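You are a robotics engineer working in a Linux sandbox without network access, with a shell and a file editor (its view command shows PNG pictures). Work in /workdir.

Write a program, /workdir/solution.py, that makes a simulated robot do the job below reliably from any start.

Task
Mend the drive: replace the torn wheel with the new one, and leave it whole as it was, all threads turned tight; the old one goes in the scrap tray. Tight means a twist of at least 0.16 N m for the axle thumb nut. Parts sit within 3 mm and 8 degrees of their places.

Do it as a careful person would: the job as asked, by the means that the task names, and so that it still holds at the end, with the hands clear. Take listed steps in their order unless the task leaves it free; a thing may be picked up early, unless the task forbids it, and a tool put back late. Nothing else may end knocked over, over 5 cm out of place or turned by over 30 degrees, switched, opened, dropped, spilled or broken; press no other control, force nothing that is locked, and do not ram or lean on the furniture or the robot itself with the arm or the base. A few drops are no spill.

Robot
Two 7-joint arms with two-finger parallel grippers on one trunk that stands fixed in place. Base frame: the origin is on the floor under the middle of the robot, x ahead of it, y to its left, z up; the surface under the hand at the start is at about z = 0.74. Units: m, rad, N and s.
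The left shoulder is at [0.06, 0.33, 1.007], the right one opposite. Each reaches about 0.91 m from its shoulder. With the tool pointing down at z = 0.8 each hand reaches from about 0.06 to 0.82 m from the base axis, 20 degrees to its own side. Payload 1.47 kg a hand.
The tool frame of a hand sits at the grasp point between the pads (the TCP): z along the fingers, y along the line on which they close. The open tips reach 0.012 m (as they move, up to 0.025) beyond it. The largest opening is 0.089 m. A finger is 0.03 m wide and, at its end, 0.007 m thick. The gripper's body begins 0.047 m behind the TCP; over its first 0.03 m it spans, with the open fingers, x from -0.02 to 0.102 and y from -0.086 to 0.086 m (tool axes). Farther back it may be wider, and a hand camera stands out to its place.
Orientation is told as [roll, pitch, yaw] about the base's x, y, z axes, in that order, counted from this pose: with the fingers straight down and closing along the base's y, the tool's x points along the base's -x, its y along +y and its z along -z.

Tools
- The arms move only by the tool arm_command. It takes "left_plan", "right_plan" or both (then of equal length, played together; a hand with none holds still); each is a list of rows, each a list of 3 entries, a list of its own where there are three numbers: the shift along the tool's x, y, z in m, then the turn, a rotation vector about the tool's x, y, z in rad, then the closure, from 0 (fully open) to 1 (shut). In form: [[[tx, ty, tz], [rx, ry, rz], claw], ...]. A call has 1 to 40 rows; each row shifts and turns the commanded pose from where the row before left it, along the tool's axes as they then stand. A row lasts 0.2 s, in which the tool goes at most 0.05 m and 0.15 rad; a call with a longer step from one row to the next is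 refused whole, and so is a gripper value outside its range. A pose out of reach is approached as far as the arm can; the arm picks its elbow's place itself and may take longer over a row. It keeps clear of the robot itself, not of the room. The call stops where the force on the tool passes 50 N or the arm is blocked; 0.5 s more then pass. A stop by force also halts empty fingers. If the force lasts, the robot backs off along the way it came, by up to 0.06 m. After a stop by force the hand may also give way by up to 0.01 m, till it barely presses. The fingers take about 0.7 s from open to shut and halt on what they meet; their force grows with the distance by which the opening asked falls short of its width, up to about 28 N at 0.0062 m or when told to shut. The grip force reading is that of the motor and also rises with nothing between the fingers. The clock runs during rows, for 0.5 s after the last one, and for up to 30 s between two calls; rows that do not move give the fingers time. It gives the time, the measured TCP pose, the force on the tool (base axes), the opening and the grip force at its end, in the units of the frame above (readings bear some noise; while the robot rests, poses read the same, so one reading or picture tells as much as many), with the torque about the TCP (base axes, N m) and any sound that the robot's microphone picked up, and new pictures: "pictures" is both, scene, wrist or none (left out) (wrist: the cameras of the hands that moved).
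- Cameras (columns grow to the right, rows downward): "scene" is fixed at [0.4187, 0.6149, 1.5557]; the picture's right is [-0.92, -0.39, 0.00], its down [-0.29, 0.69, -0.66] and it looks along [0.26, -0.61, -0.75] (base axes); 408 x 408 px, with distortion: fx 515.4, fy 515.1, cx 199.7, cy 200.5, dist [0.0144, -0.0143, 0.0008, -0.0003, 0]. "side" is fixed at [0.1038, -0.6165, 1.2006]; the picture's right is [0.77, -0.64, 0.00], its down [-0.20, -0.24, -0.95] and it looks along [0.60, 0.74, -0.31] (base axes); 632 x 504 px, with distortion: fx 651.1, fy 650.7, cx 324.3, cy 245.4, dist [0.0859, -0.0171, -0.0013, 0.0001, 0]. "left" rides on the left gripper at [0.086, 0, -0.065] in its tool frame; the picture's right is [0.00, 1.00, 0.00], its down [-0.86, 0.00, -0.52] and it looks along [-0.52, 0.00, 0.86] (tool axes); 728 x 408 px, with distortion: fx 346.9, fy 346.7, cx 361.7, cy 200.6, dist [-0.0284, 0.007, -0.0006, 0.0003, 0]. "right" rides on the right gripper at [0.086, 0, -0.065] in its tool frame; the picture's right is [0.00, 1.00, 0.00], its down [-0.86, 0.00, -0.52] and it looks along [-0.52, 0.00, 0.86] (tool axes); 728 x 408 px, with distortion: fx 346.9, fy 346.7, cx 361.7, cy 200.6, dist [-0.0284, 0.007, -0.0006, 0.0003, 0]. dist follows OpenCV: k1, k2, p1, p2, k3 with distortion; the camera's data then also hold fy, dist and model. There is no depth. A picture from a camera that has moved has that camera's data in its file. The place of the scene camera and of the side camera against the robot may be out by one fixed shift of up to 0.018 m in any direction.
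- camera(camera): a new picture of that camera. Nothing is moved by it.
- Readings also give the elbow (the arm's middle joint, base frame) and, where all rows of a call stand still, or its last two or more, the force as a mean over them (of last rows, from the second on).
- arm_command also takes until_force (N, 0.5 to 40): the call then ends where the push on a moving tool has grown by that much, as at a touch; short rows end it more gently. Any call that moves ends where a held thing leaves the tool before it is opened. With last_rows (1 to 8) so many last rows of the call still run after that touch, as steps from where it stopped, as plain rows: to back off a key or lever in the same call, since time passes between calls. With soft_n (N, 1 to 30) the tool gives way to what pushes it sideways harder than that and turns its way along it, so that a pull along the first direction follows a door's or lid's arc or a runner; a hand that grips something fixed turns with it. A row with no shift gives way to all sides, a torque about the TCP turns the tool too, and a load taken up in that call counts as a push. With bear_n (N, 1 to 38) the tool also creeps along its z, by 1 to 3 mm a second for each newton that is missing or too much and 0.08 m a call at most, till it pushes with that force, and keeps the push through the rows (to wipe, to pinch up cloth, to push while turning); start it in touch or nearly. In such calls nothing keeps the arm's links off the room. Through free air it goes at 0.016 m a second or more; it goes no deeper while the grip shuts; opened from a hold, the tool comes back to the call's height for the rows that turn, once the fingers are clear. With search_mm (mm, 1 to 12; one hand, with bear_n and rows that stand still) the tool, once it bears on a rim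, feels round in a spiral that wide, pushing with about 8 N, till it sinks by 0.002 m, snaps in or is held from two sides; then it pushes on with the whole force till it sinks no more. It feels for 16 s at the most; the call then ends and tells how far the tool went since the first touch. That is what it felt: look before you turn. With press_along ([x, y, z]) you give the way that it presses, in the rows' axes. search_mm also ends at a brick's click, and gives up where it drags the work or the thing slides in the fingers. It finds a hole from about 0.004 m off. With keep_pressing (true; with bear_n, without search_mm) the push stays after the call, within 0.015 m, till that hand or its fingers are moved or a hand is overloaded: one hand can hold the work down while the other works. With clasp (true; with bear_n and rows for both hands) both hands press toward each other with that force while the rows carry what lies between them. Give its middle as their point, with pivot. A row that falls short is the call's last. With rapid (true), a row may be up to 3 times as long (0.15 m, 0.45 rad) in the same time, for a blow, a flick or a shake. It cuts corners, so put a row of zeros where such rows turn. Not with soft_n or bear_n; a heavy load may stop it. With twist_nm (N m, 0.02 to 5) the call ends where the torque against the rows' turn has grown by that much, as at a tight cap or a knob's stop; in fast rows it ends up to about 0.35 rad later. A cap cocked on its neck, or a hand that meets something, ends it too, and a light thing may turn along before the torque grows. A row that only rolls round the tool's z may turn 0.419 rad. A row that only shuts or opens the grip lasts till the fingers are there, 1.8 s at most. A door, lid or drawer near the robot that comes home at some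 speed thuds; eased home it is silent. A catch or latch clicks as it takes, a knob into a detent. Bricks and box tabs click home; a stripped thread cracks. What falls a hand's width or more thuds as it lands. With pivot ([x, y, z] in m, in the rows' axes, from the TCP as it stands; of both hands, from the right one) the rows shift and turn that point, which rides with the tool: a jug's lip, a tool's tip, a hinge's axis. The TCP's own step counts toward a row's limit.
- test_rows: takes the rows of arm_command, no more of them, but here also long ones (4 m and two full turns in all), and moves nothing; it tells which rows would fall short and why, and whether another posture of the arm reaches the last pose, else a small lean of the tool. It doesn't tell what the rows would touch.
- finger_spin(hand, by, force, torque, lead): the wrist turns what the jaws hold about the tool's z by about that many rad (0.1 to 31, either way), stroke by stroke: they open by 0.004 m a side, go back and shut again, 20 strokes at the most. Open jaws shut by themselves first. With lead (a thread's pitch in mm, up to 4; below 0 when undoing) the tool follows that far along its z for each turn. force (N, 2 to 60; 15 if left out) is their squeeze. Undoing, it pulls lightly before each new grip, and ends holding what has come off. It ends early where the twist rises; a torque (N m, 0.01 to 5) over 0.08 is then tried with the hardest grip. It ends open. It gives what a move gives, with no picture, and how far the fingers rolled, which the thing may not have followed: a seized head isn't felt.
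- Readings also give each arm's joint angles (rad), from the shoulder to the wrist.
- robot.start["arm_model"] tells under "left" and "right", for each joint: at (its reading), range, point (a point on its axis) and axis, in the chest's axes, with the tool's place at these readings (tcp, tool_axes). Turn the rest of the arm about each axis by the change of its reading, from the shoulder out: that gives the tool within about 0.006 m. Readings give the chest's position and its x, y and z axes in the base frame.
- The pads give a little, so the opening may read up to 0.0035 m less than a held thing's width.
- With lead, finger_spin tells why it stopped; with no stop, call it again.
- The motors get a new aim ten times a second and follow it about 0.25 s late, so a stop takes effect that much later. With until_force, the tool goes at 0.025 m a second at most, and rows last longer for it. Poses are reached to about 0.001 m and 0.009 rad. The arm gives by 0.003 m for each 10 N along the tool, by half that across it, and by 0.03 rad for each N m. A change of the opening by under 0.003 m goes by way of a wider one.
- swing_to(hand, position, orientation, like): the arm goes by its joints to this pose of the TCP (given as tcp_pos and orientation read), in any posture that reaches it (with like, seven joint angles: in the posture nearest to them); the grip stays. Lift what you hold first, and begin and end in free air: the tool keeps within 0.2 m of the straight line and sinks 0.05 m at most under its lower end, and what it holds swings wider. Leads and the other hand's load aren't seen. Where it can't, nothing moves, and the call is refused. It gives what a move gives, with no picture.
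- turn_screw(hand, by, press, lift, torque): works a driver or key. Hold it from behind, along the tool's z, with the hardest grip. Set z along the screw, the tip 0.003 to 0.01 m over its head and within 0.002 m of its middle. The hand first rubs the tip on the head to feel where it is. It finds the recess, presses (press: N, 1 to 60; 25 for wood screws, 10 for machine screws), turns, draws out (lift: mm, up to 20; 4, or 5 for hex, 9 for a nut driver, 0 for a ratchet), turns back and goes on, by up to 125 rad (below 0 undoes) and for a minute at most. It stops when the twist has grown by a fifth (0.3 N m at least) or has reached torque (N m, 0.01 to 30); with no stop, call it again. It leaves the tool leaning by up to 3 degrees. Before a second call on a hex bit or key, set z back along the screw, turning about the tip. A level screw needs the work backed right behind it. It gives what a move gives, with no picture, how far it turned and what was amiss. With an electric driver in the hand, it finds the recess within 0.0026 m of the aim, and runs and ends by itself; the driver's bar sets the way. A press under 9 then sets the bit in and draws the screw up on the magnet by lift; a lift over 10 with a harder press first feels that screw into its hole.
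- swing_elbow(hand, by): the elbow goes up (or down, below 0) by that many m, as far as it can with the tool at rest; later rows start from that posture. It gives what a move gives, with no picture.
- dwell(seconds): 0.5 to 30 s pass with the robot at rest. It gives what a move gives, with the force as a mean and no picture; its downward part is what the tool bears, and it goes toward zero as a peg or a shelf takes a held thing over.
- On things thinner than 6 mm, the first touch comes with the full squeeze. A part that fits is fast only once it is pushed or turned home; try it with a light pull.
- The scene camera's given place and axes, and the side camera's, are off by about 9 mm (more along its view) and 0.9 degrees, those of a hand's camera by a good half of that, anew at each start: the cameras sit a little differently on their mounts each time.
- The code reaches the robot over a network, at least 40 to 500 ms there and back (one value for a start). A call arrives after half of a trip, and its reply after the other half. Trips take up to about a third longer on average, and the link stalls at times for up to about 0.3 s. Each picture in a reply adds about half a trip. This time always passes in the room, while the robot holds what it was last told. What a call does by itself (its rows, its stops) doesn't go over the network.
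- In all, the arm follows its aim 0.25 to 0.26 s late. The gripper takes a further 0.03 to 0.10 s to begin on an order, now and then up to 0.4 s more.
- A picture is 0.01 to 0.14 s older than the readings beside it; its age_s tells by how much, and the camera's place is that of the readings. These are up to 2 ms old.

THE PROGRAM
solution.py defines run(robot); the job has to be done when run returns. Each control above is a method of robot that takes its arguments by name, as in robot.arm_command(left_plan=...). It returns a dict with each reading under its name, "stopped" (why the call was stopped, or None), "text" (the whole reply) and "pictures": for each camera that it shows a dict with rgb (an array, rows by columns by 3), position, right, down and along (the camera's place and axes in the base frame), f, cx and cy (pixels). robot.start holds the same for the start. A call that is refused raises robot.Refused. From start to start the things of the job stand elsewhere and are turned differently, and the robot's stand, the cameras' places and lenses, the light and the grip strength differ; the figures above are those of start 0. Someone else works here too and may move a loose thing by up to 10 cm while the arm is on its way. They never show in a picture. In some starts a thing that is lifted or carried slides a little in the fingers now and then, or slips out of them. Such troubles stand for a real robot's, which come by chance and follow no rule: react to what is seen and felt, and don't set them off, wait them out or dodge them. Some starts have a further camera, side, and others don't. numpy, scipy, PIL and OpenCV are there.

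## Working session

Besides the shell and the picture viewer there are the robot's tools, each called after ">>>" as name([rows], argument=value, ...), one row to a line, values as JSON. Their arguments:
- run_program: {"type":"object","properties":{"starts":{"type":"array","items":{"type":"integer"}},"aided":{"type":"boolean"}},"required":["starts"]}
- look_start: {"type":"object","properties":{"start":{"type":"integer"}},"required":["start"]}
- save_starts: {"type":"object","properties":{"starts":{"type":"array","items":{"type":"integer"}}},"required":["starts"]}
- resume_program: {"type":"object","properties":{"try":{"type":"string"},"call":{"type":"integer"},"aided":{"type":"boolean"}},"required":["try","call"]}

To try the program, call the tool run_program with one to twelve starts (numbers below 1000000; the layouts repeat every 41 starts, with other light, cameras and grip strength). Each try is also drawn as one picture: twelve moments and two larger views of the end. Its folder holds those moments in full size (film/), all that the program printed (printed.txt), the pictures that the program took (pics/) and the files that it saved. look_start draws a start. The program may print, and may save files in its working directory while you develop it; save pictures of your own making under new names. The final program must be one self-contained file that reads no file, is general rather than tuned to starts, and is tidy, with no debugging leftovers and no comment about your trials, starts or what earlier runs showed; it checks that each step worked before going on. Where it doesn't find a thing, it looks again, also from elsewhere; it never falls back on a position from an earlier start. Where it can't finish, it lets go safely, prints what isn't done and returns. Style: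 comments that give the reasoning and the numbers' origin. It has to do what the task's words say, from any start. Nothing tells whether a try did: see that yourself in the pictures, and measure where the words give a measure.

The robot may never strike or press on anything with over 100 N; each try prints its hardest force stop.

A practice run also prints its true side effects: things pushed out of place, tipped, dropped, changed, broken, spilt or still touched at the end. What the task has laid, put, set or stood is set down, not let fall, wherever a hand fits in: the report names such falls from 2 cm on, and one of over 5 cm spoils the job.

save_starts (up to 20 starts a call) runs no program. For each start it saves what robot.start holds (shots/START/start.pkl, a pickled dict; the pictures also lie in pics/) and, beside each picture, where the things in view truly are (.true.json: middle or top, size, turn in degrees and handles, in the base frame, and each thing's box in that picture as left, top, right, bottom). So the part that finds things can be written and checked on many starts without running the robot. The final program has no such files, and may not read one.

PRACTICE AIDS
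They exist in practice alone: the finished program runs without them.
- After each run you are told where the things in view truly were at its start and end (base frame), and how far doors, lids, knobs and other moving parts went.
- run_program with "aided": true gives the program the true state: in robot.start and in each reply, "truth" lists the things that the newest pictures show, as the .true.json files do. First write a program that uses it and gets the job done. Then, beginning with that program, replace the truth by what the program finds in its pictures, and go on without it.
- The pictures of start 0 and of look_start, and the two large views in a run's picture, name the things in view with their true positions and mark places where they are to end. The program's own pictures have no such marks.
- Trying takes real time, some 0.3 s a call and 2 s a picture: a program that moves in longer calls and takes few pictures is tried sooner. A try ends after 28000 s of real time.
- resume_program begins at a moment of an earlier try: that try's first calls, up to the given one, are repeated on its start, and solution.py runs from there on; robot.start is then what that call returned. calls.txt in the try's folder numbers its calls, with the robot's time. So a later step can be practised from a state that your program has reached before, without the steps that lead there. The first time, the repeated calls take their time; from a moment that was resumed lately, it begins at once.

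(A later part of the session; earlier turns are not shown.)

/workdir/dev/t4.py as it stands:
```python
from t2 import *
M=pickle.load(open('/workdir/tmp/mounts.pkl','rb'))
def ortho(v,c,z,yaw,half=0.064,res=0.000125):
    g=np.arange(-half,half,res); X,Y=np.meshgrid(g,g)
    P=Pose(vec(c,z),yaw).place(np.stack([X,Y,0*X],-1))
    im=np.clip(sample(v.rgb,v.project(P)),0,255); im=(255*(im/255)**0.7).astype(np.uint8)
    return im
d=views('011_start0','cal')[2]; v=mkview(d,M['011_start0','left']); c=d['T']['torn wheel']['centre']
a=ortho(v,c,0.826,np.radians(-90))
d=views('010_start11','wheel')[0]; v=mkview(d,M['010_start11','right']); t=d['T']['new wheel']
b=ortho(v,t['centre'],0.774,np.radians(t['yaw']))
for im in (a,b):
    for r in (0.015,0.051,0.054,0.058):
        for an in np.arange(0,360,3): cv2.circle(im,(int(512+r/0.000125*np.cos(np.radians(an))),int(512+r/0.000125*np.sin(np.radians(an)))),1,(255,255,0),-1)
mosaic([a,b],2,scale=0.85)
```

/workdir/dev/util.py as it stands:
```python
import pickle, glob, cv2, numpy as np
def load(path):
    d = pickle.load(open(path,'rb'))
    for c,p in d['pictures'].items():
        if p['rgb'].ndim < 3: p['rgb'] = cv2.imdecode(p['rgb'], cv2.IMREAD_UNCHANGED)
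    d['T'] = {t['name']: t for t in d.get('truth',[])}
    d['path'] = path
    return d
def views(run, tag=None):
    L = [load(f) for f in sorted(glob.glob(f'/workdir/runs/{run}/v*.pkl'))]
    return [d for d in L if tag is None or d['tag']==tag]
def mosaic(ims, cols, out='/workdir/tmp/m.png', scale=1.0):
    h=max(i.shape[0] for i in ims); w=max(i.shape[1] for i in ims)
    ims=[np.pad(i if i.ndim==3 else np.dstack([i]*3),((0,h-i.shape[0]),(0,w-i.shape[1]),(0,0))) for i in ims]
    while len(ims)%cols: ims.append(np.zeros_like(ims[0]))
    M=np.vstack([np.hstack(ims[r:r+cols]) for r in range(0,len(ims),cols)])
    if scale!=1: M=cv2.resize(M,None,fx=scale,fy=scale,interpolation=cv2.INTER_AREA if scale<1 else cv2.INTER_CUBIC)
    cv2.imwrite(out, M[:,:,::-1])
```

View /workdir/start0/pics/000_scene.png

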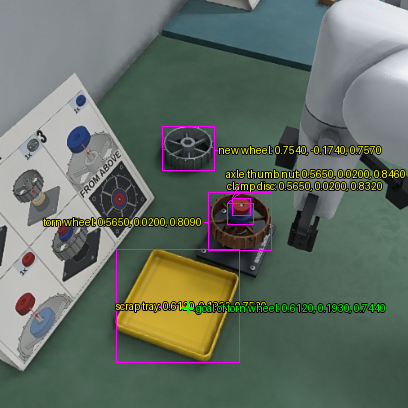

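```bash
cd /workdir/dev && python3 t4.py && cat ../runs/011_start0/calls_log.txt | cut -c1-260 | head -50; cat ../shots/0/pics/*scene*.true.json | head -80
```

```text
1 2.5  arm_command {'right_plan': 9} [0.3607, -0.3599, 1.0409] [0.005, 0.0, -0.599] F [0.0, 0.3, -0.4] Tz -0.02 w 0.089 j7 -2.3  | 
2 None home camera {'camera': 'right'} None None F None Tz 0 w None j7 0 {'taken': ''} | 
      truth [('new wheel', [0.754, -0.174, 0.757], -62.0, 0), ('clamp dis', [0.565, 0.02, 0.832], -90.0, 0), ('axle thum', [0.565, 0.02, 0.846], -90.0, 0), ('torn whee', [0.565, 0.02, 0.809], -90.0, 0), ('scrap tra', [0.612, 0.193, 0.752], -88.0, 0)]
3 5.2  arm_command {'left_plan': 7} [0.3611, 0.3605, 1.0407] [-0.005, 0.002, 0.597] F [0.0, -0.1, -0.9] Tz 0.03 w 0.0888 j7 -2.443  | 
4 None home camera {'camera': 'left'} None None F None Tz 0 w None j7 0 {'taken': ''} | 
      truth [('new wheel', [0.754, -0.174, 0.757], -62.0, 0), ('clamp dis', [0.565, 0.02, 0.832], -90.0, 0), ('axle thum', [0.565, 0.02, 0.846], -90.0, 0), ('torn whee', [0.565, 0.02, 0.809], -90.0, 0), ('scrap tra', [0.612, 0.193, 0.752], -88.0, 0)]
5 9.1  arm_command {'left_plan': 12} [0.5635, 0.0202, 0.9259] [0.011, 0.004, 0.051] F [-0.2, 0.0, -1.2] Tz -0.01 w 0.0888 j7 -2.566  | 
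6 None cal camera {'camera': 'left'} None None F None Tz 0 w None j7 0 {'taken': ''} | 
      truth [('new wheel', [0.754, -0.174, 0.757], -62.0, 0), ('clamp dis', [0.565, 0.02, 0.832], -90.0, 0), ('axle thum', [0.565, 0.02, 0.846], -90.0, 0), ('torn whee', [0.565, 0.02, 0.809], -90.0, 0), ('scrap tra', [0.612, 0.193, 0.752], -88.0, 0)]
7 12.0  arm_command {'left_plan': 7} [0.5812, -0.0406, 0.9485] [-0.009, 0.002, 0.75] F [-0.6, -0.3, 0.3] Tz 0.01 w 0.0888 j7 -1.831  | 
8 None cal camera {'camera': 'left'} None None F None Tz 0 w None j7 0 {'taken': ''} | 
      truth [('new wheel', [0.754, -0.174, 0.757], -62.0, 0), ('clamp dis', [0.565, 0.02, 0.832], -90.0, 0), ('axle thum', [0.565, 0.02, 0.846], -90.0, 0), ('torn whee', [0.565, 0.02, 0.809], -90.0, 0), ('scrap tra', [0.612, 0.193, 0.752], -88.0, 0)]
9 14.7  arm_command {'left_plan': 7} [0.5122, 0.0468, 0.917] [-0.002, -0.002, 1.651] F [-0.2, -0.5, 0.3] Tz 0.0 w 0.0888 j7 -1.011  | 
10 None cal camera {'camera': 'left'} None None F None Tz 0 w None j7 0 {'taken': ''} | 
      truth [('new wheel', [0.754, -0.174, 0.757], -62.0, 0), ('clamp dis', [0.565, 0.02, 0.832], -90.0, 0), ('axle thum', [0.565, 0.02, 0.846], -90.0, 0), ('torn whee', [0.565, 0.02, 0.809], -90.0, 0), ('scrap tra', [0.612, 0.193, 0.752], -88.0, 0)]
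11 17.7  arm_command {'left_plan': 8} [0.5654, 0.0175, 0.8959] [-0.004, -0.004, 2.749] F [-0.6, -0.8, 0.4] Tz 0.0 w 0.0888 j7 -0.016  | 
12 None cal camera {'camera': 'left'} None None F None Tz 0 w None j7 0 {'taken': ''} | 
      truth [('new wheel', [0.754, -0.174, 0.757], -62.0, 0), ('clamp dis', [0.565, 0.02, 0.832], -90.0, 0), ('axle thum', [0.565, 0.02, 0.846], -90.0, 0), ('torn whee', [0.565, 0.02, 0.809], -90.0, 0), ('scrap tra', [0.612, 0.193, 0.752], -88.0, 0)]
13 21.5  arm_command {'left_plan': 12} [0.5607, 0.0128, 0.9953] [-0.002, 0.004, 1.15] F [-0.5, 0.6, -0.6] Tz -0.01 w 0.0888 j7 -1.499  | 
14 None cal camera {'camera': 'left'} None None F None Tz 0 w None j7 0 {'taken': ''} | 
      truth [('new wheel', [0.754, -0.174, 0.757], -62.0, 0), ('clamp dis', [0.565, 0.02, 0.832], -90.0, 0), ('axle thum', [0.565, 0.02, 0.846], -90.0, 0), ('torn whee', [0.565, 0.02, 0.809], -90.0, 0), ('scrap tra', [0.612, 0.193, 0.752], -88.0, 0)]
15 25.5  arm_command {'left_plan': 13} [0.6124, 0.1935, 0.9052] [-0.002, 0.002, 0.354] F [-0.5, -0.3, 0.0] Tz 0.0 w 0.0888 j7 -2.625  | 
16 None tray camera {'camera': 'left'} None None F None Tz 0 w None j7 0 {'taken': ''} | 
      truth [('new wheel', [0.754, -0.174, 0.757], -62.0, 0), ('clamp dis', [0.565, 0.02, 0.832], -90.0, 0), ('axle thum', [0.565, 0.02, 0.846], -90.0, 0), ('torn whee', [0.565, 0.02, 0.809], -90.0, 0), ('scrap tra', [0.612, 0.193, 0.752], -88.0, 0)]
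17 27.2  arm_command {'left_plan': 1} [0.612, 0.1925, 0.9288] [-0.002, 0.0, 0.353] F [1.4, 0.0, 0.0] Tz -0.02 w 0.0888 j7 -2.616  | 
18 30.0  arm_command {'left_plan': 10} [0.3597, 0.357, 1.0417] [0.0, 0.0, 0.604] F [0.4, -0.3, 1.0] Tz 0.01 w 0.0888 j7 -2.426  | 
19 33.5  arm_command {'right_plan': 13} [0.562, 0.0203, 0.9283] [-0.003, 0.002, 0.005] F [0.6, 0.2, 0.1] Tz 0.01 w 0.089 j7 -2.669  | 
20 None cal camera {'camera': 'right'} None None F None Tz 0 w None j7 0 {'taken': ''} | 
      truth [('new wheel', [0.754, -0.174, 0.757], -62.0, 0), ('clamp dis', [0.565, 0.02, 0.832], -90.0, 0), ('axle thum', [0.565, 0.02, 0.846], -90.0, 0), ('torn whee', [0.565, 0.02, 0.809], -90.0, 0), ('scrap tra', [0.612, 0.193, 0.752], -88.0, 0)]
21 35.9  arm_command {'right_plan': 6} [0.5081, -0.0049, 0.9461] [-0.003, 0.005, -0.695] F [-0.5, 0.1, -0.7] Tz 0.0 w 0.089 j7 -1.958  | 
22 None cal camera {'camera': 'right'} None None F None Tz 0 w None j7 0 {'taken': ''} | 
      truth [('new wheel', [0.754, -0.174, 0.757], -62.0, 0), ('clamp dis', [0.565, 0.02, 0.832], -90.0, 0), ('axle thum', [0.565, 0.02, 0.846], -90.0, 0), ('torn whee', [0.565, 0.02, 0.809], -90.0, 0), ('scrap tra', [0.612, 0.193, 0.752], -88.0, 0)]
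23 38.7  arm_command {'right_plan': 7} [0.6146, -0.0115, 0.9172] [0.007, -0.002, -1.597] F [0.1, 0.1, -0.1] Tz -0.05 w 0.089 j7 -1.248  | 
24 None cal camera {'camera': 'right'} None None F None Tz 0 w None j7 0 {'taken': ''} | 
      truth [('new wheel', [0.754, -0.174, 0.757], -62.0, 0), ('clamp dis', [0.565, 0.02, 0.832], -90.0, 0), ('axle thum', [0.565, 0.02, 0.846], -90.0, 0), ('torn whee', [0.565, 0.02, 0.809], -90.0, 0), ('scrap tra', [0.612, 0.193, 0.752], -88.0, 0)]
25 41.9  arm_command {'right_plan': 10} [0.5655, 0.0205, 0.8957] [-0.002, 0.0, -2.692] F [-0.6, 0.5, 0.2] Tz 0.01 w 0.089 j7 -0.157  | 
26 None cal camera {'camera': 'right'} None None F None Tz 0 w None j7 0 {'taken': ''} | 
      truth [('new wheel', [0.754, -0.174, 0.757], -62.0, 0), ('clamp dis', [0.565, 0.02, 0.832], -90.0, 0), ('axle thum', [0.565, 0.02, 0.846], -90.0, 0), ('torn whee', [0.565, 0.02, 0.809], -90.0, 0), ('scrap tra', [0.612, 0.193, 0.752], -88.0, 0)]
27 45.7  arm_command {'right_plan': 12} [0.5597, 0.0303, 0.9964] [-0.002, -0.002, -1.087] F [-0.4, -0.4, -0.3] Tz 0.02 w 0.089 j7 -1.593  | 
28 None cal camera {'camera': 'right'} None None F None Tz 0 w None j7 0 {'taken': ''} | 
      truth [('new wheel', [0.754, -0.174, 0.757], -62.0, 0), ('clamp dis', [0.565, 0.02, 0.832], -90.0, 0), ('axle thum', [0.565, 0.02, 0.846], -90.0, 0), ('torn whee', [0.565, 0.02, 0.809], -90.0, 0), ('scrap tra', [0.612, 0.193, 0.752], -88.0, 0)]
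29 50.4  arm_command {'right_plan': 16} [0.7484, -0.1755, 0.8474] [0.0, -0.052, -0.384] F [0.7, -0.3, 0.6] Tz -0.02 w 0.089 j7 -2.674  | 
30 None wheel camera {'camera': 'right'} None None F None Tz 0 w None j7 0 {'taken': ''} | 
      truth [('new wheel', [0.754, -0.174, 0.757], -62.0, 0), ('clamp dis', [0.565, 0.02, 0.832], -90.0, 0), ('axle thum', [0.565, 0.02, 0.846], -90.0, 0), ('torn whee', [0.565, 0.02, 0.809], -90.0, 0), ('scrap tra', [0.612, 0.193, 0.752], -88.0, 0)]
31 52.2  arm_command {'right_plan': 3} [0.7525, -0.1716, 0.9298] [0.002, -0.045, -0.377] F [-0.1, 0.6, -0.7] Tz -0.01 w 0.089 j7 -2.623  | 
32 55.7  arm_command {'right_plan': 13} [0.3604, -0.3573, 1.0393] [-0.004, -0.005, -0.597] F [-0.5, 0.3, -0.3] Tz 0.02 w 0.089 j7 -2.3  | 
{"time_s": 0.0, "things": [{"name": "new wheel", "centre": [0.754, -0.174, 0.757], "size": [0.115, 0.116, 0.034], "yaw": -62.0, "tilt": 0, "foot_top_z": [0.74, 0.774], "box": [162, 126, 214, 170]}, {"name": "clamp disc", "centre": [0.565, 0.02, 0.832], "size": [0.046, 0.046, 0.012], "yaw": -90.0, "tilt": 0, "foot_top_z": [0.826, 0.838], "box": [227, 203, 253, 224]}, {"name": "axle thumb nut", "centre": [0.565, 0.02, 0.846], "size": [0.032, 0.032, 0.016], "yaw": -90.0, "tilt": 0, "foot_top_z": [0.838, 0.854], "box": [232, 198, 250, 215]}, {"name": "torn wheel", "centre": [0.565, 0.02, 0.809], "size": [0.115, 0.116, 0.034], "yaw": -90.0, "tilt": 0, "foot_top_z": [0.792, 0.826], "box": [208, 192, 271, 250]}, {"name": "scrap", "top": [0.612, 0.193, 0.744], "size": [0.164, 0.164], "yaw": -88.0}, {"name": "scrap tray", "centre": [0.612, 0.193, 0.752], "size": [0.17, 0.17, 0.025], "yaw": -88.0, "tilt": 0, "foot_top_z": [0.74, 0.765], "box": [116, 249, 239, 362]}]}
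```

View /workdir/tmp/m.png

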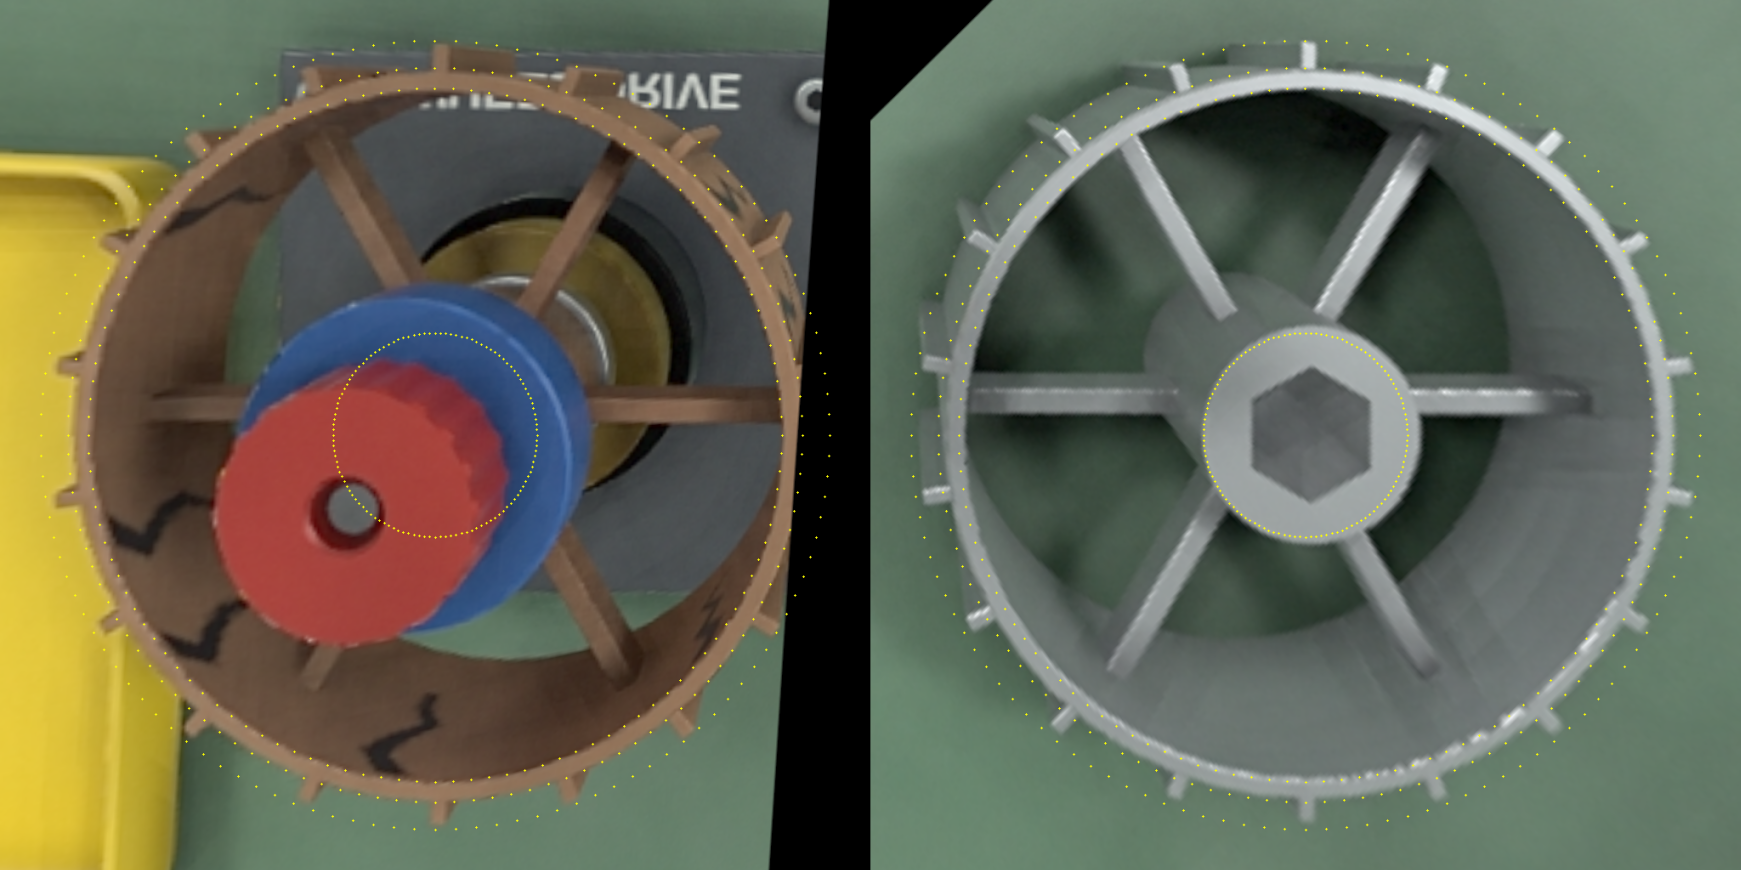

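```bash
cd /workdir/dev && cat > t5.py <<'E'
from t2 import *
for s in range(30):
    d=load(f'/workdir/shots/{s}/start.pkl')
    import json
    T={}
    for f in glob.glob(f'/workdir/shots/{s}/pics/*.true.json'):
        for t in json.load(open(f))['things']: T[t['name']]=t
    L=np.array([.06,.33]);R=np.array([.06,-.33])
    o=f'{s:2d} '
    for n in ['torn wheel','new wheel','scrap tray','leaflet']:
        if n in T:
            c=np.array(T[n]['centre'][:2]); o+=f"{n[:4]} {c[0]:.3f} {c[1]:+.3f} L{np.linalg.norm(c-L):.2f} R{np.linalg.norm(c-R):.2f} | "
    print(o, list(d['pictures']).__len__(), np.round(d['left_tcp_pos'],2), np.round(d['right_tcp_pos'],2), np.round(d['chest position'],3))
E
python3 t5.py
```

```text
 0 torn 0.565 +0.020 L0.59 R0.61 | new  0.754 -0.174 L0.86 R0.71 | scra 0.612 +0.193 L0.57 R0.76 |  4 [0.44 0.16 1.04] [ 0.38 -0.11  1.09] [-0.    0.    1.01]
 1 torn 0.565 -0.130 L0.68 R0.54 | new  0.667 -0.329 L0.90 R0.61 | scra 0.606 +0.138 L0.58 R0.72 |  4 [0.38 0.1  1.07] [ 0.39 -0.25  1.08] [-0.   -0.    1.01]
 2 torn 0.615 +0.070 L0.61 R0.68 | new  0.555 -0.167 L0.70 R0.52 | scra 0.555 +0.257 L0.50 R0.77 |  4 [0.39 0.25 1.07] [ 0.38 -0.11  1.14] [0.   0.   1.01]
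 3 torn 0.615 +0.020 L0.64 R0.66 | new  0.582 -0.161 L0.72 R0.55 |  4 [0.34 0.2  1.14] [ 0.37 -0.12  1.14] [-0.    0.    1.01]
 4 torn 0.615 -0.130 L0.72 R0.59 | new  0.734 -0.423 L1.01 R0.68 | scra 0.558 +0.061 L0.57 R0.63 |  4 [0.38 0.08 1.12] [ 0.4  -0.24  1.06] [ 0.   -0.    1.01]
 5 torn 0.565 -0.080 L0.65 R0.56 | new  0.442 -0.249 L0.69 R0.39 |  4 [0.38 0.1  1.09] [ 0.49 -0.32  1.04] [ 0.   -0.    1.01]
 6 torn 0.565 -0.130 L0.68 R0.54 | new  0.505 -0.394 L0.85 R0.45 | scra 0.518 +0.101 L0.51 R0.63 |  4 [0.46 0.08 1.05] [ 0.35 -0.3   1.14] [0.   0.   1.01]
 7 torn 0.565 -0.030 L0.62 R0.59 | new  0.629 -0.158 L0.75 R0.59 | scra 0.560 +0.151 L0.53 R0.69 |  4 [0.36 0.16 1.09] [ 0.35 -0.17  1.11] [0.   0.   1.01]
 8 torn 0.565 -0.080 L0.65 R0.56 | new  0.520 -0.246 L0.74 R0.47 | scra 0.621 +0.132 L0.59 R0.73 |  4 [0.37 0.12 1.12] [ 0.36 -0.16  1.11] [-0.   -0.    1.01]
 9 torn 0.615 +0.020 L0.64 R0.66 | new  0.737 +0.014 L0.75 R0.76 | scra 0.671 +0.281 L0.61 R0.86 |  4 [0.42 0.27 1.06] [ 0.38 -0.09  1.08] [-0.   -0.    1.01]
10 torn 0.665 -0.130 L0.76 R0.64 | new  0.538 -0.244 L0.75 R0.49 |  4 [0.38 0.11 1.12] [ 0.41 -0.21  1.06] [-0.    0.    1.01]
11 torn 0.715 -0.130 L0.80 R0.68 | new  0.748 -0.392 L1.00 R0.69 |  4 [0.38 0.08 1.06] [ 0.42 -0.33  1.06] [ 0.   -0.    1.01]
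12 torn 0.565 -0.130 L0.68 R0.54 | new  0.568 -0.325 L0.83 R0.51 | scra 0.599 +0.142 L0.57 R0.72 |  4 [0.38 0.09 1.06] [ 0.48 -0.36  1.03] [0.   0.   1.01]
13 torn 0.565 +0.020 L0.59 R0.61 | new  0.447 -0.156 L0.62 R0.42 | scra 0.550 +0.272 L0.49 R0.78 |  4 [0.41 0.21 1.07] [ 0.43 -0.18  1.05] [-0.   -0.    1.01]
14 torn 0.665 +0.070 L0.66 R0.73 | new  0.693 -0.084 L0.76 R0.68 | scra 0.601 +0.245 L0.55 R0.79 |  4 [0.42 0.2  1.07] [ 0.37 -0.12  1.08] [0.   0.   1.01]
15 torn 0.565 +0.020 L0.59 R0.61 | new  0.699 -0.140 L0.79 R0.67 | scra 0.505 +0.215 L0.46 R0.70 |  4 [0.34 0.2  1.13] [ 0.44 -0.14  1.05] [0.   0.   1.01]
16 torn 0.615 +0.070 L0.61 R0.68 | new  0.625 -0.106 L0.71 R0.61 | scra 0.560 +0.255 L0.51 R0.77 |  4 [0.38 0.26 1.11] [ 0.38 -0.1   1.11] [-0.    0.    1.01]
17 torn 0.565 +0.020 L0.59 R0.61 | new  0.575 -0.167 L0.72 R0.54 | scra 0.544 +0.223 L0.50 R0.73 |  4 [0.42 0.18 1.04] [ 0.37 -0.12  1.11] [0.   0.   1.01]
18 torn 0.615 +0.020 L0.64 R0.66 | new  0.486 -0.027 L0.56 R0.52 | scra 0.531 +0.275 L0.47 R0.77 |  4 [0.34 0.2  1.13] [ 0.45 -0.11  1.05] [-0.    0.    1.01]
19 torn 0.565 +0.020 L0.59 R0.61 | new  0.605 -0.118 L0.71 R0.58 | scra 0.624 +0.237 L0.57 R0.80 |  4 [0.4  0.23 1.05] [ 0.45 -0.13  1.03] [0.   0.   1.01]
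20 torn 0.565 -0.030 L0.62 R0.59 | new  0.627 -0.196 L0.77 R0.58 | scra 0.524 +0.256 L0.47 R0.75 |  4 [0.37 0.14 1.11] [ 0.44 -0.15  1.03] [ 0.   -0.    1.01]
21 torn 0.665 -0.080 L0.73 R0.65 | new  0.670 -0.257 L0.85 R0.61 |  4 [0.38 0.08 1.07] [ 0.4  -0.22  1.08] [0.   0.   1.01]
22 torn 0.565 +0.070 L0.57 R0.64 | new  0.514 -0.127 L0.64 R0.50 | scra 0.548 +0.308 L0.49 R0.80 |  4 [0.41 0.22 1.08] [ 0.37 -0.12  1.12] [-0.    0.    1.01]
23 torn 0.615 -0.130 L0.72 R0.59 | new  0.718 -0.236 L0.87 R0.66 |  4 [0.37 0.12 1.1 ] [ 0.37 -0.27  1.1 ] [-0.   -0.    1.01]
24 torn 0.565 -0.030 L0.62 R0.59 | new  0.618 -0.177 L0.75 R0.58 | scra 0.513 +0.223 L0.47 R0.71 |  4 [0.37 0.12 1.13] [ 0.43 -0.16  1.05] [-0.    0.    1.01]
25 torn 0.565 -0.030 L0.62 R0.59 | new  0.493 -0.216 L0.70 R0.45 | scra 0.508 +0.159 L0.48 R0.66 |  4 [0.44 0.14 1.04] [ 0.43 -0.17  1.07] [-0.   -0.    1.01]
26 torn 0.615 -0.080 L0.69 R0.61 | new  0.457 -0.273 L0.72 R0.40 | scra 0.613 +0.146 L0.58 R0.73 |  4 [0.38 0.1  1.08] [ 0.34 -0.19  1.11] [ 0.   -0.    1.01]
27 torn 0.665 -0.080 L0.73 R0.65 | new  0.821 -0.300 L0.99 R0.76 |  4 [0.38 0.11 1.13] [ 0.39 -0.25  1.08] [0.   0.   1.01]
28 torn 0.565 -0.030 L0.62 R0.59 | new  0.415 -0.037 L0.51 R0.46 | scra 0.536 +0.217 L0.49 R0.73 |  4 [0.36 0.16 1.1 ] [ 0.38 -0.11  1.07] [-0.   -0.    1.01]
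29 torn 0.565 -0.030 L0.62 R0.59 | new  0.411 -0.164 L0.61 R0.39 | scra 0.615 +0.230 L0.56 R0.79 |  4 [0.42 0.2  1.08] [ 0.43 -0.17  1.03] [-0.    0.    1.01]
```

```bash
cd /workdir/dev && cat > t6.py <<'E'
from t2 import *
ims=[]
for r in ['011_start0','011_start9','011_start14']:
    for d in views(r,'home'):
        ims.append(list(d['pictures'].values())[0]['rgb'])
mosaic(ims,2)
E
python3 t6.py
```

```text
(no output)
```

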